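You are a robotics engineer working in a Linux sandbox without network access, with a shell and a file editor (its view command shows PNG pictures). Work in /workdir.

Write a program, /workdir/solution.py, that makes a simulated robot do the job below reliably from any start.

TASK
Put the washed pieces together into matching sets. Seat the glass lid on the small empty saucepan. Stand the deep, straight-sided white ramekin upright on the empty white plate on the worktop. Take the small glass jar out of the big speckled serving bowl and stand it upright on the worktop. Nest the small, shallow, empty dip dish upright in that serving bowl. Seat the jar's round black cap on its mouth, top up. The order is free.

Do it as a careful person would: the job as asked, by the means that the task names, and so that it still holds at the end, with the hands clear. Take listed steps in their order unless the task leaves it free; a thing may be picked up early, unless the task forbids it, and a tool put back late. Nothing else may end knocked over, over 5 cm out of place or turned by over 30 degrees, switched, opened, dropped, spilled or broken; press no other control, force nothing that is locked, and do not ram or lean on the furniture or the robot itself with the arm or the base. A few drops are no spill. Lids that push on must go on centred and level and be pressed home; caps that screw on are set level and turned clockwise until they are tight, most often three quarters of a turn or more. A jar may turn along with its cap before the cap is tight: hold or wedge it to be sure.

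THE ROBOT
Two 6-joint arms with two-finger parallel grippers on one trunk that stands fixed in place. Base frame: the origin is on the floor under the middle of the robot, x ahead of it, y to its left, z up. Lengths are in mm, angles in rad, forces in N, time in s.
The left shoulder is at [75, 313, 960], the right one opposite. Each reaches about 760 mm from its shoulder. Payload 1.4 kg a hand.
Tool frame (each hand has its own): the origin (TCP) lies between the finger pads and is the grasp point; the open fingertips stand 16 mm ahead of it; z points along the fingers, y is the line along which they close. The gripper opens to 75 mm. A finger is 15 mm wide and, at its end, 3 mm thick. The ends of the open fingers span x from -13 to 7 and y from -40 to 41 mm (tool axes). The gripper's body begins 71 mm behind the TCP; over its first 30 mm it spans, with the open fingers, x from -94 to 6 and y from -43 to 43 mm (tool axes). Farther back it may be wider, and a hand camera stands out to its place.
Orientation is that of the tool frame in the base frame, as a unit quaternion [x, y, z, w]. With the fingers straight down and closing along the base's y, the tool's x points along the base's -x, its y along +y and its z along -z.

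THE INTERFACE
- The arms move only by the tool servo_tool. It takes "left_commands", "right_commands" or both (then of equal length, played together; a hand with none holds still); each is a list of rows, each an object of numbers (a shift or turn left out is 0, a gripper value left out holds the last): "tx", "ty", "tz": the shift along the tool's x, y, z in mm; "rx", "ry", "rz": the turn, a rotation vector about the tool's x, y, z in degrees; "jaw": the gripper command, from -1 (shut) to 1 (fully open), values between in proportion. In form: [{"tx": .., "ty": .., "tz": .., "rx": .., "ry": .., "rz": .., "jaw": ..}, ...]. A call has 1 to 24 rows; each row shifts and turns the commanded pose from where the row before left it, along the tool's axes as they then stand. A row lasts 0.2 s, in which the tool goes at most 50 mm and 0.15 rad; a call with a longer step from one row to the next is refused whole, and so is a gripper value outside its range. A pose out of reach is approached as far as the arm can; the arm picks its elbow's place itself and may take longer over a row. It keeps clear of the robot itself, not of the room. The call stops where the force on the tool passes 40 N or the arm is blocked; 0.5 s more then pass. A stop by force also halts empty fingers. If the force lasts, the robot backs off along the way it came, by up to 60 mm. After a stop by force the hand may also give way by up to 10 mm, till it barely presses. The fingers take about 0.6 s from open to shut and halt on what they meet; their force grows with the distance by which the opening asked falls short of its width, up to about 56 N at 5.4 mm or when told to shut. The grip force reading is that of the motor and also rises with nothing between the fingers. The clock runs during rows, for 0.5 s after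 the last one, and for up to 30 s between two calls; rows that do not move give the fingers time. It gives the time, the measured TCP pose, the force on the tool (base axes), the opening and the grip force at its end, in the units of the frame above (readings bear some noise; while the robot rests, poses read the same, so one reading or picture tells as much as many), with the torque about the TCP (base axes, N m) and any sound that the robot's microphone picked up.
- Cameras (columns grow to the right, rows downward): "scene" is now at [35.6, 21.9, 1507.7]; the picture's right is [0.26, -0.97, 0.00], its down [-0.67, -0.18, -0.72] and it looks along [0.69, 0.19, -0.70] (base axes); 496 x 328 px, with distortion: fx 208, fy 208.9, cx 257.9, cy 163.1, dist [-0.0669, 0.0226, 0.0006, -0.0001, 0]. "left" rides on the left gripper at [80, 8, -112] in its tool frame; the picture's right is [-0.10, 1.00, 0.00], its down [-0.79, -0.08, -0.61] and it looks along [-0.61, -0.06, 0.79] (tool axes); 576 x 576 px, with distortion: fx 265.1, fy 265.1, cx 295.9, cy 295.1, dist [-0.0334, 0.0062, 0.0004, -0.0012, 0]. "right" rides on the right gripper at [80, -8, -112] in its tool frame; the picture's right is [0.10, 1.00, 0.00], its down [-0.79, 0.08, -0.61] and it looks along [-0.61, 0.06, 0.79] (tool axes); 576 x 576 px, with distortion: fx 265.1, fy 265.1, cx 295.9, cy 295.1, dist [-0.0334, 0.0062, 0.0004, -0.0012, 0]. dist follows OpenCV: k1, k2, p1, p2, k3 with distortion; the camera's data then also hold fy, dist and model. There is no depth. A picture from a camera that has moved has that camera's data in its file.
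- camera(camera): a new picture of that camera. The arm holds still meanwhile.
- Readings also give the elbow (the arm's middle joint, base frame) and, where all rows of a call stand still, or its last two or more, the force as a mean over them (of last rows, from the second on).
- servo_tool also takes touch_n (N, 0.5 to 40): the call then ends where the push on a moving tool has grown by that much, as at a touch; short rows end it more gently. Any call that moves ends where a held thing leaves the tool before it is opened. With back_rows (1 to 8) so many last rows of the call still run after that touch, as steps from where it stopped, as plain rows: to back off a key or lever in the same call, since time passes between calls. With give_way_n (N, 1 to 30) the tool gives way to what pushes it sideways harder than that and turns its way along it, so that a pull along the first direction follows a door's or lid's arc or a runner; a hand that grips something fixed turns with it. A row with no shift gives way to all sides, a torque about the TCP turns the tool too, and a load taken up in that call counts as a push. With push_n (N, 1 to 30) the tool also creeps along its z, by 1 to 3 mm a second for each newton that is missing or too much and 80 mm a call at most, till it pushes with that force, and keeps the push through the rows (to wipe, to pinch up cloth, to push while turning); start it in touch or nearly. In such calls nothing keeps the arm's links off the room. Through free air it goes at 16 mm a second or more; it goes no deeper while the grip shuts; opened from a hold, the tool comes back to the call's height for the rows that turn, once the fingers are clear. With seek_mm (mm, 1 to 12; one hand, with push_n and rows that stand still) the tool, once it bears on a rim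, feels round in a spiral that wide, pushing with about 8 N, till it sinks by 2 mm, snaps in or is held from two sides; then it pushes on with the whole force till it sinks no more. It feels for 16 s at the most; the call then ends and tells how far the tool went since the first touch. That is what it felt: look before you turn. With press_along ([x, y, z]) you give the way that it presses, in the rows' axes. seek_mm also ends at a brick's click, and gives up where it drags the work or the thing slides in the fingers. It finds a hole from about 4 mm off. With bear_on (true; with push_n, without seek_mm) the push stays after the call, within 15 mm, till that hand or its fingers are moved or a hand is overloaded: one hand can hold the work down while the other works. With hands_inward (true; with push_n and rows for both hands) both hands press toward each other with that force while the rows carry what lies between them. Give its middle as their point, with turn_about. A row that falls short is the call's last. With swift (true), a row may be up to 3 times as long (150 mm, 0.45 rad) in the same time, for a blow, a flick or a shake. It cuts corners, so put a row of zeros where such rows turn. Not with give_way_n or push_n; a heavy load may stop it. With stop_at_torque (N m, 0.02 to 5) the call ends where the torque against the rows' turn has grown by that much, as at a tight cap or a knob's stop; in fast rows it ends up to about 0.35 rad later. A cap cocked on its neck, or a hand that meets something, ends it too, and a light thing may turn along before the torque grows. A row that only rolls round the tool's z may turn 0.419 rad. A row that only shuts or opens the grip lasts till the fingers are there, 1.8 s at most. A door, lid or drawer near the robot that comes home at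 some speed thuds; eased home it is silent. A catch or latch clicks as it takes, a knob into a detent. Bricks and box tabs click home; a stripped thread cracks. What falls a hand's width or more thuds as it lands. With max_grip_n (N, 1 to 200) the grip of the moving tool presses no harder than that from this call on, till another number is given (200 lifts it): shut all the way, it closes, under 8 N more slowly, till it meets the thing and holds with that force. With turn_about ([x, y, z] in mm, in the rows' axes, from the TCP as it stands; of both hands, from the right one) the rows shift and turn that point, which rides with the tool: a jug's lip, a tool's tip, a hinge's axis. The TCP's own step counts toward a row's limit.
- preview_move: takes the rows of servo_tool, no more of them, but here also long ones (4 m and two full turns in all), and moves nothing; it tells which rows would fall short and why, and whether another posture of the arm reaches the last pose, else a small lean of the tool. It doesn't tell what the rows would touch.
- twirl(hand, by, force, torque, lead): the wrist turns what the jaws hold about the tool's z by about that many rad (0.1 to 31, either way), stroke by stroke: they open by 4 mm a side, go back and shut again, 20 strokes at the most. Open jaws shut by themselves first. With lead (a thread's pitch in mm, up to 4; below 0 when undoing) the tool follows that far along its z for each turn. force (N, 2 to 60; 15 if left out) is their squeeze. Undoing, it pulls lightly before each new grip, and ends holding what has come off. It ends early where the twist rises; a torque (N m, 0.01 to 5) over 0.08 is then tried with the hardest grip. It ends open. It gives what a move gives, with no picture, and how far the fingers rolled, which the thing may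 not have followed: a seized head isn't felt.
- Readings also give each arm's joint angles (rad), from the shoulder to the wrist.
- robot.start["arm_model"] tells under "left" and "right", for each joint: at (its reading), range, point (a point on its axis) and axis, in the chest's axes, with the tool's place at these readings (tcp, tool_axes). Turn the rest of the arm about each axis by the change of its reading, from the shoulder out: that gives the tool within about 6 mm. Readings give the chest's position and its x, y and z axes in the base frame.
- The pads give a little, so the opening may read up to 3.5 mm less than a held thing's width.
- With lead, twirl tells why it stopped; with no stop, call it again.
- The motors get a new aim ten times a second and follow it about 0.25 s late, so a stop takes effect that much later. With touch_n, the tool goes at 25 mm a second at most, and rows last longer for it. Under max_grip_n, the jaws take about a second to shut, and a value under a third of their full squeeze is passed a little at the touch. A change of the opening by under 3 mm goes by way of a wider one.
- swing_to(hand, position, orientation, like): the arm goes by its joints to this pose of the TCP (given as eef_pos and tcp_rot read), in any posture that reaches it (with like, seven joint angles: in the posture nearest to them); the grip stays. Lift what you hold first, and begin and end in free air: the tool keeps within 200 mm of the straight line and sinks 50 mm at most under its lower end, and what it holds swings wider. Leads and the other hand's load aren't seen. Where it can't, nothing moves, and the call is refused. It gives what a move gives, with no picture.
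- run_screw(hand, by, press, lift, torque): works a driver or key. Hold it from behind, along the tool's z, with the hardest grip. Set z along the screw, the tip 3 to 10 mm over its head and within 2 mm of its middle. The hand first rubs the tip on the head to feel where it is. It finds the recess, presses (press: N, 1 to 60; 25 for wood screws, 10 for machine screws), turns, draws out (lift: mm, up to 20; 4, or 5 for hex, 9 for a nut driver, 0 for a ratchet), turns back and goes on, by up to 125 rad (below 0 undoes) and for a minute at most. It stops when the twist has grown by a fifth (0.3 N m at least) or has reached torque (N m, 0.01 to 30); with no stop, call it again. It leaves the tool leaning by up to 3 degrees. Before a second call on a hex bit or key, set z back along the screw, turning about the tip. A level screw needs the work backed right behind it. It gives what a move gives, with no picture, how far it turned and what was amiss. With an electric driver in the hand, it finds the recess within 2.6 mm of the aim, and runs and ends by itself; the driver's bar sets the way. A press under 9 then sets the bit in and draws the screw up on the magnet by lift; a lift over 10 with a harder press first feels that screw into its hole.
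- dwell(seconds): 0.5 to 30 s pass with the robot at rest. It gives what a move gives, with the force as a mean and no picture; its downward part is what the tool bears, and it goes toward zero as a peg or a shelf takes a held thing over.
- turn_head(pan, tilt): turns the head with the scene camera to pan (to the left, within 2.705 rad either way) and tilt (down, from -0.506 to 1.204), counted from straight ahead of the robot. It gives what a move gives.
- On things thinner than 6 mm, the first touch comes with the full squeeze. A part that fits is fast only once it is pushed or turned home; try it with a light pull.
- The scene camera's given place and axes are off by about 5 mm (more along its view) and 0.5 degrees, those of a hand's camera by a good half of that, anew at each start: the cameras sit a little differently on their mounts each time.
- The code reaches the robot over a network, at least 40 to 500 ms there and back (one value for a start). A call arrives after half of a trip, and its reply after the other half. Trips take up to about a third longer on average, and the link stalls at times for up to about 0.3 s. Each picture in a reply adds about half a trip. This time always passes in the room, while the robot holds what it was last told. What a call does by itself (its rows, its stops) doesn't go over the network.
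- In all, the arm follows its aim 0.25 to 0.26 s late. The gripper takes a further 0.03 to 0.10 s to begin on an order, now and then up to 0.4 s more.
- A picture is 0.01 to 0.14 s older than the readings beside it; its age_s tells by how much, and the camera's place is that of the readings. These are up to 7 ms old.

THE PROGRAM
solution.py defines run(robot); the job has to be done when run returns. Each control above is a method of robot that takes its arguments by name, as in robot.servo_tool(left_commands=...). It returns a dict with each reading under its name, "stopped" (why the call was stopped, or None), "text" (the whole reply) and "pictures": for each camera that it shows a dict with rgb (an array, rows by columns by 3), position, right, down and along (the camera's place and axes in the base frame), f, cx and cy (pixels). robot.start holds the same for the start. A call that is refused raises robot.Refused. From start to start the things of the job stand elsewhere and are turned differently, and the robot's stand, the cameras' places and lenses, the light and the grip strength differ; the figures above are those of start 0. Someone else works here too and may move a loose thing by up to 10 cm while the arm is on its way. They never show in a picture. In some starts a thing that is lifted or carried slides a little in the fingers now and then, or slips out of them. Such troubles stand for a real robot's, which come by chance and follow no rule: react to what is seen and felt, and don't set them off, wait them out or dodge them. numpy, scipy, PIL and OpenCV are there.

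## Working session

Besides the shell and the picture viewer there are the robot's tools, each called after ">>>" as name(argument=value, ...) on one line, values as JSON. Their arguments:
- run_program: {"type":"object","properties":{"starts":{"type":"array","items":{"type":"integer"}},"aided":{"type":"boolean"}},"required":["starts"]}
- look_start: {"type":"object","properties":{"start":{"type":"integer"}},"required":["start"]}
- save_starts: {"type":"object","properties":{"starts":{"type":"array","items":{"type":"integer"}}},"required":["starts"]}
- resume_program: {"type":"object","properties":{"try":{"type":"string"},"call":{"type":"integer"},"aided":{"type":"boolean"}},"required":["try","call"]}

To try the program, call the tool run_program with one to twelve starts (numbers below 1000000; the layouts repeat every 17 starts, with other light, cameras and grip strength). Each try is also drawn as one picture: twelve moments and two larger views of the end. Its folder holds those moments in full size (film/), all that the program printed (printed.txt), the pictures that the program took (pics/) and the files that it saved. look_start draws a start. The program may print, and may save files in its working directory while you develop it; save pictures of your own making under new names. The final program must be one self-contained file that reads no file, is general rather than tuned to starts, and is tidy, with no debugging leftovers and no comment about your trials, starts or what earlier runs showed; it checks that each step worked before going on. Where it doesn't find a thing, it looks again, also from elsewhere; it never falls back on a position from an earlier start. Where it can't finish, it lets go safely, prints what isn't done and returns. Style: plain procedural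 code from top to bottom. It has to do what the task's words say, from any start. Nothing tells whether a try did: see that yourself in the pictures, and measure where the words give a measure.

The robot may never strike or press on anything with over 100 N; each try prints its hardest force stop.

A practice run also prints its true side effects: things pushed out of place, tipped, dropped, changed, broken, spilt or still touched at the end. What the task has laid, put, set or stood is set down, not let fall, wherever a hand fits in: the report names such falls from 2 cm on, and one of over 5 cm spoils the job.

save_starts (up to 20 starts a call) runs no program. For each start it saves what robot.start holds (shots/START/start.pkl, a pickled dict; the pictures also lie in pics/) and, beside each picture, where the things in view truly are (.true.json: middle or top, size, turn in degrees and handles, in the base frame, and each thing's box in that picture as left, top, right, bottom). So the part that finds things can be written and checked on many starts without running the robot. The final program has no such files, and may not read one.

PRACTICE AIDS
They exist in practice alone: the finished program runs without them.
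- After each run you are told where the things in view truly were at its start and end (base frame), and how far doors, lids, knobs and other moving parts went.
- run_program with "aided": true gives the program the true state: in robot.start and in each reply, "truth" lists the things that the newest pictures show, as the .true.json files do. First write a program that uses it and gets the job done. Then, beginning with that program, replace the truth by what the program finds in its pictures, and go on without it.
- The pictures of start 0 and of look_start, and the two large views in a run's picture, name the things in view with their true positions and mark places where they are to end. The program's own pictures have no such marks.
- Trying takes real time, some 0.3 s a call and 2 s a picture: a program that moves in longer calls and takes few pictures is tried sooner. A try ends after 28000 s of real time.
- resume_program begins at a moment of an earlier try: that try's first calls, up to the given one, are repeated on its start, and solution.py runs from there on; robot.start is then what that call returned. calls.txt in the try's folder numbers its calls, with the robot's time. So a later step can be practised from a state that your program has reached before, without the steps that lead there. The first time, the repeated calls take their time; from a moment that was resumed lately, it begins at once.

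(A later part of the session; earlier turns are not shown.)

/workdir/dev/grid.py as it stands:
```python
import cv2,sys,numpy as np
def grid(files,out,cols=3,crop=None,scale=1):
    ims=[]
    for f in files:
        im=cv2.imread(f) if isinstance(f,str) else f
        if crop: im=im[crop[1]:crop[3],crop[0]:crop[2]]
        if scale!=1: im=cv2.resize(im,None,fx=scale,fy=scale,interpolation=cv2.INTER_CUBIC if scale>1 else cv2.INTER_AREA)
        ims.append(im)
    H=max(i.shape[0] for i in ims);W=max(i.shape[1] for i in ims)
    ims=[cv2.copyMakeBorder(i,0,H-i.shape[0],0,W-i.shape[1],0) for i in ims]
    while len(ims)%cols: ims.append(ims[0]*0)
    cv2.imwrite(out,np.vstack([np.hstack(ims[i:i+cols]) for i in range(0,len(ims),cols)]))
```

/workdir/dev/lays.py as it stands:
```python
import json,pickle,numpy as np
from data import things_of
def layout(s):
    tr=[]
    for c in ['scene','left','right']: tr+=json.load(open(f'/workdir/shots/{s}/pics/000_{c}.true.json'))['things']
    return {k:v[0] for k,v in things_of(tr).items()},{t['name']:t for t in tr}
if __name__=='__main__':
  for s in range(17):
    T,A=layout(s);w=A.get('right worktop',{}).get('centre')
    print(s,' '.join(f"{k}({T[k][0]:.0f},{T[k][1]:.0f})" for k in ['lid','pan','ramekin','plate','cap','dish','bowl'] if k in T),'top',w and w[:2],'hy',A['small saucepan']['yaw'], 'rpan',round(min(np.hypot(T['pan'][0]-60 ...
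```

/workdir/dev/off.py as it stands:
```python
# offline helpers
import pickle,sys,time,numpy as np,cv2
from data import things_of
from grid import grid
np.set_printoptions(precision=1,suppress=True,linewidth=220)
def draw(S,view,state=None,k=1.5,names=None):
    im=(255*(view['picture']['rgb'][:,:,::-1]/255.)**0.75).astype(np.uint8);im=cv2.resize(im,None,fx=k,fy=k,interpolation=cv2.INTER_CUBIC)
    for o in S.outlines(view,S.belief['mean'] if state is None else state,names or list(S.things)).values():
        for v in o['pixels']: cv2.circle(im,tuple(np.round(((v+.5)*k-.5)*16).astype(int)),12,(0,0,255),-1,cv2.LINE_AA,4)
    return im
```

```bash
cd /workdir/dev; cat p3.py
```

```text
# ---------------------------------------------------------------- room for the hand

def along_line(corners, gap=5):
    corners = np.array(corners, float)
    run = np.r_[0, np.cumsum(norm(np.diff(corners, axis=0), axis=1))]
    steps = np.linspace(0, run[-1], int(run[-1] / gap) + 2)
    return np.stack([np.interp(steps, run, column) for column in corners.T], 1)


def hand_balls(hand, opening, load=None, grip=None):
    """Balls (x, y, z, radius, 1 where they may come close to the work) that cover the hand and its load."""
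    x, z = along_line(PAD).T
    thickness = np.interp(-z, [-8, 15, 53], [2.7, 6.3, 23])
    balls = [np.c_[x, side * (opening / 2 + out * thickness), z, 0 * z, z > -20]
             for side in (-1, 1) for out in (0, 1)]
    camera = (87, 8.7 * SIDE[hand], -121)
    body = [(-94, -43, -71), (6, -43, -71), (6, 43, -71), (6, 43, -101), (6, -43, -101), (6, -43, -71),
            (6, 43, -71), (-94, 43, -71)]
    for points, radius in ((along_line(body, 8), 0), (along_line([(-15, 0, -122), camera]), 8), ([camera], 19)):
        balls.append(np.c_[points, np.tile((radius, 0), (len(points), 1))])
    if load:
        shape = shapes[load]
        points = np.vstack([ring(r, z, 24) for r, z in zip(shape['r'][1:6], shape['z'][1:6])])
        balls.append(np.c_[carry_points(grip, points), np.tile((0, 1), (len(points), 1))])
    return np.vstack(balls)


def obstacles(*without):
    return {name: inv(thing_pose(name)) for name, thing in things.items()
            if not thing['hand'] and name not in without}


def clearance(tool, balls, standing, work=()):
    """The least gap from the balls to the standing things and the worktop. The work may be touched."""
    points, radius, free = carry_points(tool, balls[:, :3]), balls[:, 3], 100 * balls[:, 4]
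    above, before = points[:, 2] - TOP, worktop['front'] - 10 - points[:, 0]
    gaps = [np.maximum(above, before) - radius + free * ('worktop' in work)]
    for name, back in standing.items():
        if norm(carry_points(back, tool[:3, 3])[:2]) < shapes[name]['radius'] + 220:
            gaps.append(distance(shapes[name], carry_points(back, points)) - radius + free * (name in work))
    return np.min(gaps)


# ---------------------------------------------------------------- moving

def joints_for(hand, tool):
    """The joint angles that bring the tool to a true pose, and the span that this needs."""
    joints, span = inverse(hand, tool @ inv(offset((hand, 'tool')) @ offset((hand, 'flex'))))
    return joints - belief['mean'][SLOT[hand, 'joints']], span


def raised(hand, tool, lift, longest=509):
    """A pose lifted, and drawn toward the shoulder as far as the arm's length asks for."""
    tool = frame((0, 0, lift)) @ tool
    for _ in range(4):
        joints, span = joints_for(hand, tool)
        if span < longest + .3:
            break
        tool = frame(1.1 * (longest - span) * np.array([np.cos(joints[0]), np.sin(joints[0]), 0])) @ tool
    return tool


def between(start, end, count):
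    """Poses on the straight way from one pose to another, without the first."""
    change = twist(inv(start) @ end)
    return [start @ frame(share * change[:3], share * change[3:]) for share in np.arange(1, count + 1) / count]


def joint_path(hand, poses):
    return [np.clip(joints_for(hand, pose)[0], LOWEST, HIGHEST) for pose in poses]


def send(robot, hand, aims, pace, opening=None, rest=1):
    """Plays a list of commanded joint angles as rows of about equal length."""
    arm = arms[hand]
    aims = np.array([arm['aim'], *aims])
    poses = [forward(hand, aim) for aim in aims]
    steps = [twist(inv(a) @ b) for a, b in zip(poses, poses[1:])]
    run = np.r_[0, np.cumsum([max(norm(step[:3]) / pace, norm(step[3:]) / .11) + 1e-6 for step in steps])]
    marks = np.linspace(0, run[-1], int(np.ceil(run[-1])) + 1)
    poses = [forward(hand, aim) for aim in np.stack([np.interp(marks, run, column) for column in aims.T], 1)]
    steps = [twist(inv(a) @ b) for a, b in zip(poses, poses[1:])] + [np.zeros(6)] * rest
    rows = [dict(zip(('tx', 'ty', 'tz', 'rx', 'ry', 'rz'), map(float, [*step[:3], *np.degrees(step[3:])])))
            for step in steps]
    if opening is not None:
        rows[0]['jaw'] = float(np.clip(opening / 37.5 - 1, -1, 1))
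    arm['aim'] = aims[-1]
    for first in range(0, len(rows), 24):
        reply = robot.servo_tool(**{hand + '_commands': rows[first:first + 24]})
        read(reply)
        if reply['stopped'] or 'out of reach' in reply['text']:
            arm['aim'], arm['way'] = arm['joints'].copy(), np.zeros(6)
            raise Setback(f"the {hand} arm stopped: {reply['stopped'] or 'out of reach'}", None)


def follow(robot, hand, path, pace=30, opening=None):
    """Moves through joint angles. A joint that turns round is first commanded across its friction and play."""
    arm = arms[hand]
    aim, motor, link = arm['aim'], arm['joints'], arm['joints'] + arm['slack']
    aims = []
    for goal in path:
        moving = abs(goal - link) > .0012
        way = np.where(moving, np.sign(goal - link), arm['way'])
        aim = aim + FRICTION * (way - arm['way'])
        aims.append(aim)
        step = moving * (goal + PLAY * way - motor)
        aim, motor, link, arm['way'] = aim + step, motor + step, np.where(moving, goal, link), way
        aims.append(aim)
    arm['due'] = motor
    send(robot, hand, aims, pace, opening)


def go_straight(robot, hand, goal, pace=10, opening=None):
    start = tool_pose(hand)
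    poses = between(start, goal, 1 + int(norm((goal - start)[:3, 3]) / 15))
    follow(robot, hand, joint_path(hand, poses), pace, opening)


def miss(hand, goal):
    """How far the tool is from a pose: sideways and in height."""
    error = (tool_pose(hand) - goal)[:3, 3]
    return norm(error[:2]), abs(error[2])


def settle(robot, hand, goal, sideways=1.5, height=2.5):
    for _ in range(4):
        if np.all(np.less(miss(hand, goal), (sideways, height))):
            break
        go_straight(robot, hand, goal)


def travel(robot, hand, goal, opening=None):
    """Goes up, across and down to a pose, no higher than it takes to pass all things."""
    start, load, standing = tool_pose(hand), held_by(hand), obstacles()
    balls = hand_balls(hand, max(arms[hand]['opening'], opening or 0), load, load and inv(start) @ thing_pose(load))
    margin = 18 if arms[hand]['known'] else 40
    for height in np.arange(min(start[2, 3], goal[2, 3]), TOP + 290, 12):
        up, down = (joint_path(hand, [raised(hand, pose, lift) for lift in
                                      np.linspace(0, max(height - pose[2, 3], 0), 6)]) for pose in (start, goal))
        across = np.linspace(up[-1], down[-1], 16)
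        gaps = [clearance(tool_pose(hand, joints=joints), balls, standing) for joints in across]
        if min(gaps) >= margin:
            break
    follow(robot, hand, [*up[1:], *across[1:], *down[-2::-1]], 24 if load else 36, opening)


def park(robot, hand):
    travel(robot, hand, tool_frame((230, 560 * SIDE[hand], 1080), 55 * SIDE[hand], 25))


def leave_start(robot, hand):
    """Brings a hand from wherever it starts up and out of the head's view."""
    start = tool_pose(hand)
    poses = between(start, frame((-20, 0, max(980 - start[2, 3], 0))) @ start, 4)
    poses += between(poses[-1], tool_frame((230, 560 * SIDE[hand], 1080), 55 * SIDE[hand], 25), 10)
    follow(robot, hand, joint_path(hand, poses), 36, 75)


# ---------------------------------------------------------------- choosing grasps and places

def holds(name):
    """The ways to hold a piece, as (cost, pose of the tool in the piece's axes)."""
    radius, height, depth, _, _, tilts, leans = PINCHES[name]
    pad = np.insert(along_line(PAD, 1), 1, 0, axis=1)
    found = []
    for tilt in tilts:
        tilted = tool_frame((0, 0, 0), 0, tilt)
        pinch = np.array([-2., 0, 4])
        if depth:
            x, _, z = carry_points(tilted, pad).T
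            under = x[z < z.min() + depth + min(depth, 6) * bool(radius)]
            pinch = carry_points(inv(tilted), np.array([(under.min() + under.max()) / 2, 0, z.min() + depth]))
        for side in (-1, 1) if radius else (0,):
            for lean in leans:
                cost = ((tilt - 25) / 20) ** 2 + (leans[0] - lean) / 3
                found.append((cost, tool_frame((0, side * radius, height), 0, tilt, -side * lean) @ frame(-pinch)))
    return found


def pose_cost(hand, tool, balls, standing, work):
    """What speaks against working at a pose: a stretched arm, a bent wrist, little room there and above."""
    joints, span = joints_for(hand, frame((0, 0, 12)) @ tool)
    if span > 510 or np.any(joints < LOWEST + .02) or np.any(joints > HIGHEST - .02):
        return np.inf
    gap = min(clearance(raised(hand, tool, lift), balls, standing, work) for lift in (0, 25, 60))
    if gap < 3:
        return np.inf
    return (max(span - 485, 0) / 10) ** 2 + (max(22 - gap, 0) / 6) ** 2 + 1.5 * (joints[4] ** 2 + joints[5] ** 2)


def best_pose(hand, hold, spots, balls, standing, work, now=None):
    """The cheapest (cost, tool pose, spot) for a hold over all headings and spots, keeping near a present pose."""
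    best = (np.inf, None, None)
    facing = np.arctan2(-hold[0, 1], hold[1, 1])
    for penalty, spot in spots:
        x, y = (spot - shoulder(hand))[:2]
        headings = np.arctan2(y, x) + np.radians([0, -15, 15, -30, 30, -45, 45, -65, 65])
        present = None if now is None else np.arctan2(-now[0, 1], now[1, 1])
        for heading in headings if now is None else [present, *headings]:
            tool = frame(spot, (0, 0, heading - facing)) @ hold
            cost = penalty + (3 if now is not None and heading != present else 0)
            if cost < best[0]:
                best = min(best, (cost + pose_cost(hand, tool, balls, standing, work), tool, spot), key=lambda b: b[0])
    return best


def free_spots(name, near):
    """Clear places on the worktop for a piece, as (cost, place), the best first."""
    places = grid(worktop['front'] + shapes[name]['radius'] + np.arange(30, 200, 15),
                  worktop['right'] + shapes[name]['radius'] + np.arange(40, 640, 15), TOP).reshape(-1, 3)
    gap = np.min([norm((places - place_of(other))[:, :2], axis=1) - shapes[other]['radius'] - shapes[name]['radius']
                  for other in obstacles(name)], axis=0)
    cost = (np.maximum(90 - gap, 0) / 20) ** 2 + near(places)
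    return [(cost[i], places[i]) for i in np.argsort(cost)[:3] if gap[i] > 15]


def stretch(hand, places):
    return (np.maximum(norm((places - shoulder(hand))[..., :2], axis=-1) - 430, 0) / 50) ** 2


def goal_spots(name):
    """Where a piece is to end, as (cost, place), and what it will rest on."""
    if name == 'jar':
        def handy(places):
            taken = min(SIDE, key=lambda hand: stretch(hand, place_of('bowl')))
            return stretch(taken, places) + np.min([stretch(hand, places) + stretch(hand, place_of('cap'))
                                                    for hand in SIDE], axis=0)
        return free_spots(name, handy), 'worktop'
    seat, height, _ = SEATS[name]
    middle = place_of(seat) + (0, 0, height)
    shifts = ring(12, 0, 6) if name in ('ramekin', 'dish') else []
    return [(0, middle)] + [(4, middle + shift) for shift in shifts], seat


def choose_grasp(name, favourite=None):
    """The hand and the hold that serve best both where the piece stands and where it is to go."""
    spots, seat = goal_spots(name)
    opening, standing, others = PINCHES[name][3], obstacles(), obstacles(name)
    options = []
    for hand in SIDE:
        empty = hand_balls(hand, opening)
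        for cost, hold in holds(name):
            cost += 2 * (favourite not in (None, hand))
            if cost < min([option[0] for option in options], default=np.inf):
                cost += best_pose(hand, hold, spots, hand_balls(hand, opening, name, inv(hold)), others, (seat, 'worktop'))[0]
            if cost < min([option[0] for option in options], default=np.inf):
                more, tool, _ = best_pose(hand, hold, [(0, place_of(name))], empty, standing, (name, 'worktop'))
                options.append((cost + more, hand, tool))
    cost, hand, tool = min(options, key=lambda option: option[0], default=(np.inf, None, None))
    if cost == np.inf:
        raise Setback(f'no hand can bring the {name} to its place', None)
    return hand, frame(-place_of(name)) @ tool


# ---------------------------------------------------------------- picking up and setting down

def view_pose(hand, name, grasp):
    tilt = min(np.degrees(np.arccos(-grasp[2, 2])), 45)
    top = place_of(name) + (0, 0, shapes[name]['height'] + 45)
    return raised(hand, tool_frame(top, np.degrees(np.arctan2(-grasp[0, 1], grasp[1, 1])), tilt) @ frame((0, 0, -45)), 0)


def pick_up(robot, name):
    """Takes a piece and lifts it a little. Gives the hand that holds it."""
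    hand = None
    for _ in range(3):
        chosen, grasp = choose_grasp(name, hand)
        if chosen == hand:
            break
        if hand:
            park(robot, hand)
        hand = chosen
        if norm((tool_pose(hand_across(hand))[:3, 3] - shoulder(hand_across(hand)))[0]) > 220:
            park(robot, hand_across(hand))
        travel(robot, hand, view_pose(hand, name, grasp), 75)
        loosen(name, [6, 6, 0, 0, 0, 0])
        look(robot, hand, name)
    else:
        raise Setback(f'no hand suits the {name}', None)
    _, height, depth, opening, (least, most), _, _ = PINCHES[name]
    above = shapes[name]['height'] - height + (depth or 13) + 10

    def goal(lift=0):
        return raised(hand, frame(place_of(name)) @ grasp, lift, 511)

    travel(robot, hand, goal(above + 12), opening)
    go_straight(robot, hand, goal(above))
    look(robot, hand, name)
    settle(robot, hand, goal(above), 2, 4)
    go_straight(robot, hand, goal())
    if (tool_pose(hand) @ arms[hand]['mount'])[2, 3] > TOP + 10:
        look(robot, hand, name)
    settle(robot, hand, goal(), 1.5, 2)
    before = thing_pose(name)
    send(robot, hand, [arms[hand]['aim']], 10, 0, 5)
    if not least < arms[hand]['opening'] < most:
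        send(robot, hand, [arms[hand]['aim']], 10, opening, 4)
        go_straight(robot, hand, goal(above))
        raise Setback(f'the fingers did not close on the {name}', None)
    grip = inv(tool_pose(hand)) @ before
    pinch = carry_points(grip, np.array([0, 0, height]))
    grip[1, 3] += np.sign(pinch[1]) * PINCHES[name][0] - pinch[1]
    things[name] = {'hand': hand, 'grip': grip, 'on': None, 'from': (before[:3, 3], things[name]['on'])}
    forget(name, spread=[2, 1, 2, .08 if PINCHES[name][0] else .03, .04, .04])
    go_straight(robot, hand, raised(hand, tool_pose(hand), 35, 511))
    look(robot, hand, name)
    return hand


def hand_across(hand):
    return 'left' if hand == 'right' else 'right'


def level_pose(hand, name, spots, seat, now=None):
    """The tool pose that stands the held piece on one of the spots, as upright as reach and room allow."""
    grip = inv(tool_pose(hand)) @ thing_pose(name)
    balls, standing = hand_balls(hand, PINCHES[name][3], name, grip), obstacles()
    upright = thing_pose(name)
    slant = np.cross((0, 0, 1), upright[:3, 2])
    best = (np.inf, None, None)
    for share in (0, .4, .8):
        hold = frame(turn=(share - 1) * slant) @ frame(-upright[:3, 3]) @ tool_pose(hand)
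        hold[2, 3] += share * norm(slant) * shapes[name]['r'][1]
        cost, tool, spot = best_pose(hand, hold, spots, balls, standing, (seat, 'worktop'), now)
        best = min(best, (cost + share * (4 + 150 * norm(slant)), tool, spot), key=lambda option: option[0])
    if best[1] is None:
        raise Setback(f'the {name} cannot be brought to the {seat} as it is held', None)
    return best[1], best[2]


def lower(robot, hand, goal):
    """Lowers the tool toward a pose and on until something bears the load."""
    for beyond in (9, 18, 27):
        aim = frame((0, 0, -beyond)) @ goal
        go_straight(robot, hand, aim, 4)
        if tool_pose(hand)[2, 3] > aim[2, 3] + 4.5:
            return
    raise Setback('nothing bears the load', None)


def let_go(robot, hand, name, seat):
    """Takes the push off, opens the fingers and draws the hand up and away."""
    arm, place = arms[hand], place_of(name)
    eased = arm['aim'] - .7 * (arm['due'] - arm['joints'])
    send(robot, hand, [eased], 10, PINCHES[name][3], 5)
    place[2] = TOP if seat == 'worktop' else place_of(seat)[2] + SEATS[name][1]
    set_standing(name, place, None if seat == 'worktop' else seat, [3, 3, 3, .04, .04, .002])
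    _, height, depth, *_ = PINCHES[name]
    lifts = np.linspace(5, shapes[name]['height'] - height + (depth or 13) + 20, 5)
    follow(robot, hand, joint_path(hand, [raised(hand, tool_pose(hand), lift) for lift in lifts]), 10)


def set_down(robot, hand, name, choose):
    """Carries the held piece over one of the spots that choose gives, aligns it by sight and sets it down."""
    spots, seat = choose()
    both = (name,) if seat == 'worktop' else (name, seat)
    if seat == 'worktop':
        spots = [min(spots, key=lambda spot: spot[0] + 0)]

    def goal(now):
        return level_pose(hand, name, spots if seat == 'worktop' else choose()[0], seat, now)[0]

    travel(robot, hand, raised(hand, goal(None), 45))
    if seat != 'worktop':
        loosen(seat, [5, 5, 0, 0, 0, 0])
    look(robot, hand, *both)
    exact = name in ('lid', 'cap')
    hover = 16 if exact else 12
    for _ in range(4 if exact else 2):
        over = raised(hand, goal(tool_pose(hand)), hover, 511)
        go_straight(robot, hand, over)
        settle(robot, hand, over, .8 if exact else 2.5, 4)
        look(robot, hand, *both)
        final = goal(tool_pose(hand))
        if miss(hand, final)[0] < (1.2 if exact else 5):
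            break
    lower(robot, hand, final)
    let_go(robot, hand, name, seat)
    look(robot, hand, *both)


def is_done(name):
    if name not in things or things[name]['hand']:
        return False
    pose, on = thing_pose(name), things[name]['on']
    if name == 'jar':
        return on is None and pose[2, 2] > .99
    seat, height, room = SEATS[name]
    if on != seat or seat not in things:
        return False
    apart = pose[:3, 3] - place_of(seat)
    return norm(apart[:2]) < room and abs(apart[2] - height) < 5 and pose[2, 2] > .99


def run(robot):
    begin(robot.start)
    for hand in SIDE:
        leave_start(robot, hand)
    search_scene(robot)
    for name in ('lid', 'ramekin', 'jar', 'cap', 'dish'):
        hand = pick_up(robot, name)
        set_down(robot, hand, name, lambda: goal_spots(name))
        print(name, is_done(name))
    for hand in SIDE:
        park(robot, hand)
    search_scene(robot)
```

```bash
cd /workdir/dev; cat wrap.py; echo ------; cat show.py; echo -----; cat load.py; echo ----; cat t5.py; ls /workdir /workdir/runs 2>/dev/null
```

```text
# ---- development wrapper
import copy as _copy, pickle as _pickle, traceback as _tb, sys as _sys
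_run, _look, _fit, _take, _send = run, look, fit, take_view, send
_LOG, _TXT, _TRUE = [], [], {}
_NAMES = {'small saucepan lid': 'lid', 'small saucepan': 'pan', 'ramekin': 'ramekin', 'side plate': 'plate',
          'green pesto jar': 'jar', 'dip dish': 'dish', 'serving bowl': 'bowl', 'lid': 'cap'}
def _v(a, n=1): return '[' + ' '.join(f'{x:.{n}f}' for x in a) + ']'
def _where():
    f = _sys._getframe(2); out = []
    while f and f.f_code.co_name != 'run':
        if not f.f_code.co_name.startswith(('_', '<')): out.append(f.f_code.co_name)
        f = f.f_back
    return '/'.join(out[::-1])
class _Proxy:
    def __init__(s, r): s.r = r; s.start = r.start; s.n = 0; s.last = r.start
    def __getattr__(s, k):
        f = getattr(s.r, k)
        if not callable(f) or isinstance(f, type): return f
        def call(**kw):
            rep = f(**kw); s.n += 1
            if 'left_eef_pos' in rep: s.last = rep
            for t in rep.get('truth', []):
                if t['name'] in _NAMES:
                    c = np.array(t['centre'], float); a = np.radians(t['yaw'])
                    if t['name'] == 'small saucepan': c[:2] -= 83 * np.array([np.cos(a), np.sin(a)])
                    _TRUE[_NAMES[t['name']]] = (c, t.get('tilt'), s.n)
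            extra = [l for l in rep['text'].split('\n') if any(w in l for w in ('sound', 'heard', 'reach', 'stopp', 'left the', 'slip'))]
            if extra or rep['stopped']: _TXT.append(f"  !! call {s.n} {rep['stopped']} {extra}")
            _LOG.append(dict(call=k, n=s.n, kw=kw, rep={a: b for a, b in rep.items() if a != 'pictures'}))
            return rep
        return call
def take_view(robot, camera):
    v = _take(robot, camera)
    _LOG[-1].update(picture=dict(v['picture'], rgb=cv2.imencode('.png', v['picture']['rgb'])[1]), camera=camera, where=_where())
    return v
def fit(view, wanted=()):
    e = [l for l in _LOG if 'picture' in l][-1]
    e.update(state=_copy.deepcopy((belief, arms, things, worktop)), wanted=wanted, true=dict(_TRUE))
    c0 = camera_pose(view); r = _fit(view, wanted); e['result'] = r
    d = twist(inv(c0) @ camera_pose(view, r['mean']))
    line = f"L{e['n']} {view['camera'][:2]} {e['where']} d{_v(d[:3])}{_v(np.degrees(d[3:]))} " + ' '.join(f"{k[:3]}{'*' * (k in wanted)} {a:.2f}/{b:.0f}" for k, (a, b) in r['support'].items())
    known = [k for k in things if k in _TRUE and (k in wanted or not wanted)]
    err = {k: carry_points(thing_pose(k, r['mean']), np.array([0, 0, shapes[k]['height'] / 2])) - _TRUE[k][0] for k in known}
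    for k in (wanted or things):
        p = thing_pose(k, r['mean'])
        line += f"\n      {k} {_v(p[:3, 3])} tilt {np.degrees(np.arccos(min(p[2, 2], 1))):.1f}" + (f" err {_v(err[k])} tt {_TRUE[k][1]}" + ('' if _TRUE[k][2] == e['n'] else ' old') if k in err else '')
    _TXT.append(line)
    return r
def send(robot, hand, aims, pace, opening=None, rest=1):
    try: _send(robot, hand, aims, pace, opening, rest)
    finally:
        a = arms[hand]; t = tool_pose(hand); d = (t - tool_pose(hand, joints=a.get('due', a['joints']) + a['slack']))[:3, 3]; r = robot.last
        _TXT.append(f"m{robot.n} t{r['time']:.0f} {hand[0]} {_where()} {_v(t[:3, 3], 0)} short{_v(d)} F{_v(r[hand + '_wrist_force'], 0)} o{a['opening']:.1f}/{r[hand + '_grip_force']:.0f}")
def run(robot):
    try: _run(_Proxy(robot))
    except BaseException:
        _TXT.append(_tb.format_exc()); print(_tb.format_exc()[-600:])
    finally:
        open('dev.txt', 'w').write('\n'.join(_TXT) + '\n'); _pickle.dump(_LOG, open('log.pkl', 'wb'))
------
from off import *
from load import program
import copy
S=program();S.shapes.update({n:S.make_shape(p) for n,p in S.PROFILES.items()})
def restore(e):
    for t,s in zip((S.belief,S.arms,S.things,S.worktop),copy.deepcopy(e['state'])):t.clear();t.update(s)
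    return S.make_view(e['camera'],dict(e['picture'],rgb=cv2.imdecode(e['picture']['rgb'],1)))
def logs(run):return {e['n']:e for e in pickle.load(open(f'/workdir/runs/{run}/log.pkl','rb')) if 'state' in e}
if __name__=='__main__':
    ims=[];k=1.2;cols=3
    for a in sys.argv[1:]:
        if a.startswith('k='):k=float(a[2:])
        elif a.startswith('c='):cols=int(a[2:])
        elif '_' in a:L=logs(a)
        else:
            e=L[int(a)];v=restore(e);im=draw(S,v,e['result']['mean'],k)[:int(400*k)];cv2.putText(im,a,(5,20),0,.7,(0,255,255),2);ims.append(im)
    grid(ims,'/tmp/a.png',min(cols,len(ims)))
-----
import types
def program():
    S=types.ModuleType('S');exec(compile(''.join(open(f'/workdir/dev/p{i}.py').read() for i in(1,2,3)),'sol','exec'),S.__dict__);return S
----
from off import *
from load import program
from lays import layout
S=program()
for s in map(int,sys.argv[1:]):
    d=pickle.load(open(f'../shots/{s}/start.pkl','rb'));S.begin(d);T=layout(s)[0]
    S.worktop.update(front=T['bowl'][0]-630+355,right=T['bowl'][1]+125-245)
    for k,p in T.items():S.set_standing(k,p,'bowl' if k=='jar' else None)
    line=f'{s}:';t0=time.time()
    for name in('lid','ramekin','jar','cap','dish'):
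        try:
            h,g=S.choose_grasp(name);spots,seat=S.goal_spots(name)
            b=S.hand_balls(h,S.PINCHES[name][3],name,np.linalg.inv(g))
            c,tool,spot=S.best_pose(h,g,spots,b,S.obstacles(name),(seat,))
            g1=S.clearance(S.frame(S.place_of(name))@g,S.hand_balls(h,S.PINCHES[name][3]),S.obstacles(),(name,'worktop'))
            g2=S.clearance(tool,b,S.obstacles(name),(seat,))
            line+=f" {name[:3]} {h[0]} t{np.degrees(np.arccos(-g[2,2]/np.hypot(g[2,2],g[2,0]))):.0f} l{np.degrees(np.arcsin(g[2,1])):.0f} L{S.joints_for(h,tool)[1]:.0f} g{g1:.0f}/{g2:.0f} c{c:.1f}"+(f' @{spot[0]:.0f},{spot[1]:.0f}' if name=='jar' else '')+' |'
            S.set_standing(name,spot,None if name=='jar' else seat)
        except S.Setback as e:line+=f' {name} FAIL |'
    print(line,f'{time.time()-t0:.0f}s',flush=True)
/workdir:
__pycache__
dev
lay.py
pics
runs
shots
solution.py
start0

/workdir/runs:
002_start11
003_start0
004_start0
005_start15
005_start3
005_start8
006_start14
006_start6
007_start1
007_start15
008_start15
```

```bash
cd /workdir/runs; cat 007_start1/dev.txt | cut -c1-220; echo; cat 007_start15/dev.txt | cut -c1-220
```

```text
m1 t4 l leave_start/follow [229 561 1079] short[-1.0 1.3 -1.4] F[-1 -1 -1] o75.0/0
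m2 t8 r leave_start/follow [231 -561 1076] short[1.0 -1.1 -3.8] F[-1 2 -3] o75.0/0
L3 sc search_scene d[-0.7 0.3 -1.5][-0.0 0.1 -0.2] bow 0.74/96 pla 0.71/36 pan 0.67/78 lid 0.52/117 jar 0.51/32 cap 0.82/12 ram 0.63/62 dis 0.70/45
      bowl [629.1 -226.9 900.0] tilt 0.0 err [-0.9 -1.9 0.5] tt 0
      plate [630.4 -4.8 900.0] tilt 0.0 err [0.4 0.2 -0.0] tt 0
      pan [674.6 197.8 900.0] tilt 0.0 err [-2.9 -1.2 -2.1] tt 0
      lid [453.8 195.3 900.0] tilt 0.0 err [-16.2 -4.7 0.0] tt 0
      jar [630.7 -224.7 907.0] tilt 0.0 err [0.7 0.3 0.0] tt 0
      cap [449.2 39.1 900.0] tilt 0.0 err [-0.8 -0.9 0.2] tt 0
      ramekin [435.4 -141.6 900.0] tilt 0.0 err [1.4 -1.6 -0.0] tt 0
      dish [431.2 -297.3 900.0] tilt 0.0 err [-1.8 0.7 0.0] tt 0
m4 t16 l pick_up/travel/follow [420 190 1037] short[-1.7 -5.1 1.9] F[3 -1 3] o75.0/0
L5 le pick_up/look d[2.0 -0.5 -2.2][1.1 -1.4 1.7] bow 0.65/99 pla 0.63/118 pan 0.60/145 lid* 0.73/327 jar 0.53/28 cap 0.79/43
      lid [468.2 200.1 900.0] tilt 0.0 err [-1.8 0.0 0.0] tt 0
m6 t19 l pick_up/travel/follow [465 203 995] short[1.4 1.9 1.7] F[3 -1 0] o75.0/0
m7 t20 l pick_up/go_straight/follow [462 199 977] short[-2.0 -1.7 -4.1] F[-0 1 2] o75.0/0
L8 le pick_up/look d[2.3 -1.0 0.8][-0.0 0.0 0.0] bow 0.69/68 pla 0.64/147 pan 0.53/75 lid* 0.70/371 jar 0.81/12 cap 0.81/29
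      lid [469.3 199.4 900.0] tilt 0.0 err [-0.7 -0.6 -0.0] tt 0
m9 t23 l pick_up/settle/go_straight/follow [465 203 983] short[-0.4 2.7 1.3] F[0 1 -2] o75.0/0
m10 t24 l pick_up/settle/go_straight/follow [466 201 981] short[0.9 0.7 0.3] F[-2 2 -1] o75.0/0
m11 t26 l pick_up/go_straight/follow [464 199 952] short[-1.3 -1.2 0.1] F[0 1 2] o75.0/0
L12 le pick_up/look d[-1.6 0.2 0.1][-0.0 -0.0 -0.0] bow 0.75/73 pla 0.68/132 pan 0.61/59 lid* 0.68/392 cap 0.82/33
      lid [468.9 199.3 899.9] tilt 0.0 err [-1.1 -0.7 -0.1] tt 0
m13 t29 l pick_up/settle/go_straight/follow [464 202 949] short[-0.2 1.6 -3.4] F[-0 -1 1] o75.0/0
m14 t30 l pick_up/settle/go_straight/follow [466 201 956] short[1.5 -0.1 3.5] F[3 -1 0] o75.0/0
m15 t32 l pick_up/settle/go_straight/follow [463 200 951] short[-1.4 -0.1 -1.6] F[-0 1 2] o75.0/0
m16 t34 l pick_up [463 200 949] short[-1.9 -0.1 -3.0] F[1 1 2] o40.2/59
m17 t36 l pick_up/go_straight/follow [453 202 965] short[-9.7 1.7 -19.4] F[0 0 -5] o40.2/59
L18 le pick_up/look d[-0.5 -0.8 -0.5][0.1 0.1 -0.1] bow 0.71/75 pla 0.60/124 pan 0.64/57 lid* 0.69/382 jar 0.82/12 cap 0.79/35
      lid [455.4 201.3 913.1] tilt 3.8 err [-1.8 -1.2 0.1] tt 4
m19 t41 l set_down/travel/follow [665 199 1080] short[-2.3 0.4 -1.3] F[-9 1 -8] o40.2/58
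L20 le set_down/look d[0.1 -0.6 0.7][-0.1 0.1 -0.0] pla 0.19/17 pan* 0.72/74 lid* 0.62/386
      lid [671.8 198.2 1030.6] tilt 0.2 err [-1.1 -3.8 -1.4] tt 0
      pan [674.1 196.2 899.9] tilt 0.0 err [-3.4 -2.9 -2.2] tt 0
m21 t44 l set_down/go_straight/follow [669 198 1043] short[1.2 1.0 -9.6] F[10 -1 0] o40.2/58
m22 t45 l set_down/settle/go_straight/follow [668 196 1051] short[-0.0 -1.0 -2.1] F[4 0 -3] o40.2/59
m23 t46 l set_down/settle/go_straight/follow [668 196 1052] short[0.1 -1.1 -0.5] F[6 -1 -2] o40.2/59
m24 t48 l set_down/settle/go_straight/follow [668 198 1055] short[0.1 0.6 2.0] F[2 0 -4] o40.2/59
L25 le set_down/look d[2.7 -0.9 0.3][-0.0 -0.1 0.0] pla 0.36/17 pan* 0.56/126 lid* 0.65/384
      lid [675.2 198.8 1003.9] tilt 0.4 err [0.1 -1.0 -1.1] tt 0
      pan [675.2 198.9 899.9] tilt 0.0 err [-2.2 -0.1 -2.2] tt 0
m26 t51 l set_down/lower/go_straight/follow [672 202 1040] short[2.6 1.3 12.0] F[5 -1 -1] o40.2/58
m27 t54 l set_down/let_go [678 201 1068] short[8.7 0.6 40.4] F[-1 1 -2] o75.0/0
m28 t56 l set_down/let_go/follow [679 204 1116] short[1.1 3.2 8.6] F[-6 1 -3] o75.0/0
L29 le set_down/look d[0.7 0.0 1.2][-0.0 -0.1 0.0] lid* 0.73/260
      lid [677.2 199.7 985.1] tilt 0.1 err [0.2 -0.4 -0.9] tt 0
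      pan [676.2 199.0 899.9] tilt 0.0 err [-1.3 -0.0 -2.2] tt 0
Traceback (most recent call last):
  File "solution.py", line 1103, in run
    try: _run(_Proxy(robot))
         ~~~~^^^^^^^^^^^^^^^
  File "solution.py", line 1042, in run
    set_down(robot, hand, name, lambda: goal_spots(name))
    ~~~~~~~~^^^^^^^^^^^^^^^^^^^^^^^^^^^^^^^^^^^^^^^^^^^^^
  File "solution.py", line 1019, in set_down
    look(robot, hand, *both)
    ~~~~^^^^^^^^^^^^^^^^^^^^
  File "solution.py", line 632, in look
    raise Setback(f'the {name} is not where it was thought to be', name)
<run_path>.Setback: ('the pan is not where it was thought to be', 'pan')


m1 t4 l leave_start/follow [231 562 1078] short[1.0 2.1 -1.9] F[-0 -1 -1] o75.1/0
m2 t8 r leave_start/follow [230 -560 1078] short[-0.4 -0.1 -1.6] F[-2 3 -4] o75.1/0
L3 sc search_scene d[-0.4 0.3 2.1][-0.0 0.0 -0.1] bow 0.78/105 pla 0.75/39 pan 0.64/82 lid 0.67/124 jar 0.66/33 cap 0.83/13 ram 0.70/66 dis 0.78/52
      bowl [632.1 -177.2 900.0] tilt 0.0 err [2.1 -2.2 0.5] tt 0
      plate [633.0 45.7 900.0] tilt 0.0 err [3.0 0.7 -0.0] tt 0
      pan [675.1 241.6 900.0] tilt 0.0 err [0.1 -0.4 -2.1] tt 0
      lid [452.4 273.7 900.0] tilt 0.0 err [-0.6 0.7 0.0] tt 0
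      jar [633.6 -175.8 907.0] tilt 0.0 err [3.6 -0.8 0.0] tt 0
      cap [451.0 89.7 900.0] tilt 0.0 err [1.0 -0.3 0.2] tt 0
      ramekin [449.6 -7.5 900.0] tilt 0.0 err [4.6 -0.5 0.0] tt 0
      dish [404.7 -131.8 900.0] tilt 0.0 err [-0.3 -0.8 -0.0] tt 0
m4 t15 l pick_up/travel/follow [420 276 1038] short[-0.4 0.5 3.1] F[5 -2 4] o75.1/0
L5 le pick_up/look d[4.2 -4.3 5.9][5.7 -1.4 0.0] bow 0.68/91 pla 0.72/108 pan 0.68/156 lid* 0.76/349 jar 0.60/24 cap 0.81/35 ram 0.62/41
      lid [455.3 273.7 900.0] tilt 0.0 err [2.3 0.7 -0.0] tt 0
m6 t18 l pick_up/travel/follow [450 274 993] short[-0.9 0.2 -0.6] F[3 0 2] o75.1/0
m7 t19 l pick_up/go_straight/follow [450 274 981] short[-0.6 -0.3 -1.1] F[-0 1 2] o75.1/0
L8 le pick_up/look d[1.5 -3.2 3.0][-0.1 0.0 -0.0] bow 0.73/44 pla 0.69/149 pan 0.68/96 lid* 0.75/354 jar 0.58/7 cap 0.81/18
      lid [453.7 273.9 900.0] tilt 0.0 err [0.7 0.9 0.0] tt 0
m9 t22 l pick_up/settle/go_straight/follow [450 274 983] short[0.4 -0.4 1.0] F[2 0 -0] o75.1/0
m10 t23 l pick_up/go_straight/follow [448 274 950] short[-1.0 -0.6 -2.2] F[-2 0 2] o75.1/0
L11 le pick_up/look d[0.6 0.0 0.4][0.0 -0.0 -0.0] bow 0.75/45 pla 0.67/148 pan 0.61/73 lid* 0.71/390 cap 0.81/20
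      lid [452.7 274.2 900.0] tilt 0.0 err [-0.2 1.2 0.0] tt 0
m12 t26 l pick_up/settle/go_straight/follow [448 274 955] short[-0.4 -0.9 2.2] F[1 -0 -1] o75.1/0
m13 t27 l pick_up/settle/go_straight/follow [448 275 953] short[-0.4 0.3 -0.0] F[-1 -1 2] o75.1/0
m14 t29 l pick_up [448 274 951] short[-0.1 -0.3 -1.2] F[1 -1 2] o40.0/57
m15 t31 l pick_up/go_straight/follow [436 277 968] short[-12.1 2.3 -18.2] F[0 -0 -6] o40.0/58
L16 le pick_up/look d[0.0 -0.8 -0.3][0.2 -0.1 -0.1] bow 0.71/48 pla 0.70/143 pan 0.67/42 lid* 0.74/381 jar 0.67/11 cap 0.83/25
      lid [436.5 276.5 915.7] tilt 4.3 err [0.6 1.4 -0.4] tt 4
m17 t36 l set_down/travel/follow [667 241 1081] short[2.2 -1.1 -1.6] F[-15 1 -11] o40.0/58
L18 le set_down/look d[0.4 1.2 -1.5][-0.0 0.2 -0.1] pla 0.48/29 pan* 0.41/62 lid* 0.75/381
      lid [669.5 241.4 1032.7] tilt 0.4 err [4.3 2.5 8.7] tt 2
      pan [684.0 242.7 899.9] tilt 0.0 err [9.0 0.6 -2.2] tt 0
m19 t39 l set_down/go_straight/follow [677 242 1050] short[-2.4 -1.2 -3.7] F[0 -1 0] o40.0/58
m20 t40 l set_down/settle/go_straight/follow [682 244 1054] short[3.0 0.8 0.3] F[-9 0 -7] o40.0/57
m21 t42 l set_down/settle/go_straight/follow [679 244 1043] short[0.0 0.9 -11.0] F[10 -1 1] o40.0/58
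m22 t43 l set_down/settle/go_straight/follow [680 242 1059] short[0.5 -1.4 4.7] F[-0 0 -4] o40.0/58
m23 t44 l set_down/settle/go_straight/follow [678 242 1059] short[-1.5 -1.0 4.8] F[2 -0 -0] o40.0/58
L24 le set_down/look d[0.5 1.0 0.6][-0.0 0.1 -0.1] pla 0.37/18 pan* 0.30/79 lid* 0.74/379
      lid [683.5 242.2 1008.6] tilt 0.4 err [1.3 3.2 -3.4] tt 0
      pan [682.3 241.2 899.9] tilt 0.0 err [7.3 -0.9 -2.2] tt 0
Traceback (most recent call last):
  File "solution.py", line 1103, in run
    try: _run(_Proxy(robot))
         ~~~~^^^^^^^^^^^^^^^
  File "solution.py", line 1042, in run
    set_down(robot, hand, name, lambda: goal_spots(name))
    ~~~~~~~~^^^^^^^^^^^^^^^^^^^^^^^^^^^^^^^^^^^^^^^^^^^^^
  File "solution.py", line 1013, in set_down
    look(robot, hand, *both)
    ~~~~^^^^^^^^^^^^^^^^^^^^
  File "solution.py", line 632, in look
    raise Setback(f'the {name} is not where it was thought to be', name)
<run_path>.Setback: ('the pan is not where it was thought to be', 'pan')
```

```bash
cd /workdir; cat solution.py | tail -60; cat runs/008_start15/printed.txt | cut -c1-250 | head -60; ls runs/007_start1 runs/007_start1/film; cat dev/off.py
```

```text
import numpy as np
def run(robot):
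    def show(tag,r):
        c=robot.camera(camera='left');t=[t for t in c['truth'] if t['name']=='small saucepan lid'][0]
        print(tag,c['taken'] if not isinstance(c['taken'],dict) else '',np.round(c['pictures']['left']['position'],1),t['centre'],t['tilt'],r and (r['time'],r['left_eef_pos'],r['left_joint angles'][1:5],r['left_wrist_force']))
    show('s',robot.start)
    for i in range(5):show('-',None)
    show('dwell',robot.dwell(seconds=2))
    for d in(-20,12,10,10,-10,-10):
        r=robot.servo_tool(left_commands=[{'tx':-d/2*.866,'tz':-d/2*.5}]*2+[{'tx':0}])
        show(f'up{d}',r);show('-',None)
s  [ 523.2  255.5 1099.4] [665.0, 239.0, 1052.0] 2 (35.9, [660.0, 236.0, 1114.7], [0.679, 0.0, 0.703, 0.698], [-14.5, 2.7, -11.4])
-  [ 523.7  255.4 1101.4] [668.0, 239.0, 1068.0] 0 None
-  [ 523.5  255.4 1101.6] [668.0, 239.0, 1069.0] 0 None
-  [ 523.5  255.4 1101.6] [668.0, 238.0, 1069.0] 0 None
-  [ 523.6  255.4 1101.6] [668.0, 238.0, 1069.0] 0 None
-  [ 523.6  255.3 1101.6] [668.0, 238.0, 1069.0] 0 None
dwell  [ 523.7  255.2 1101.7] [668.0, 238.0, 1069.0] 0 (41.2, [659.4, 235.7, 1116.6], [0.681, 0.0, 0.689, 0.71], [-12.1, 2.5, -9.2])
up-20  [ 527.4  254.2 1065.9] [671.0, 238.0, 1025.0] 3 (43.0, [663.9, 234.5, 1074.8], [0.679, 0.0, 0.834, 0.616], [13.7, -1.3, 2.6])
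-  [ 527.4  254.2 1066.1] [671.0, 237.0, 1025.0] 3 None
up12  [ 524.8  254.4 1090.5] [669.0, 237.0, 1056.0] 0 (45.2, [660.6, 234.8, 1103.9], [0.668, 0.0, 0.759, 0.663], [-9.6, 1.8, -7.4])
-  [ 524.8  254.4 1090.5] [669.0, 237.0, 1056.0] 0 None
up10  [ 523.8  254.2 1100.9] [667.0, 237.0, 1066.0] 0 (47.4, [659.7, 234.5, 1114.5], [0.693, 0.0, 0.674, 0.723], [-8.0, 1.1, -8.5])
-  [ 523.9  254.2 1100.9] [667.0, 237.0, 1066.0] 0 None
up10  [ 523.   254.2 1112.3] [663.0, 237.0, 1076.0] 0 (49.6, [658.3, 234.4, 1123.6], [0.735, 0.0, 0.555, 0.805], [-11.7, 1.2, -10.6])
-  [ 523.1  254.1 1113.4] [663.0, 237.0, 1077.0] 0 None
up-10  [ 527.8  253.3 1087.6] [669.0, 237.0, 1045.0] 3 (51.8, [664.5, 233.3, 1099.8], [0.745, 0.0, 0.618, 0.759], [15.7, -0.5, 5.0])
-  [ 527.8  253.3 1087.6] [669.0, 236.0, 1045.0] 3 None
up-10  [ 526.1  253.1 1082.4] [669.0, 236.0, 1043.0] 2 (54.0, [662.1, 233.2, 1092.1], [0.695, 0.0, 0.744, 0.682], [8.4, -1.0, 2.4])
-  [ 526.1  253.  1082.4] [669.0, 236.0, 1043.0] 2 None
runs/007_start1:
calls.txt
dev.txt
film
film.png
log.pkl
pics
printed.txt
solution.py

runs/007_start1/film:
00_0s.png
01_8s.png
02_8s.png
03_16s.png
04_23s.png
05_29s.png
06_29s.png
07_34s.png
08_41s.png
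09_47s.png
10_53s.png
11_56s.png
# offline helpers
import pickle,sys,time,numpy as np,cv2
from data import things_of
from grid import grid
np.set_printoptions(precision=1,suppress=True,linewidth=220)
def draw(S,view,state=None,k=1.5,names=None):
    im=(255*(view['picture']['rgb'][:,:,::-1]/255.)**0.75).astype(np.uint8);im=cv2.resize(im,None,fx=k,fy=k,interpolation=cv2.INTER_CUBIC)
    for o in S.outlines(view,S.belief['mean'] if state is None else state,names or list(S.things)).values():
        for v in o['pixels']: cv2.circle(im,tuple(np.round(((v+.5)*k-.5)*16).astype(int)),12,(0,0,255),-1,cv2.LINE_AA,4)
    return im
```

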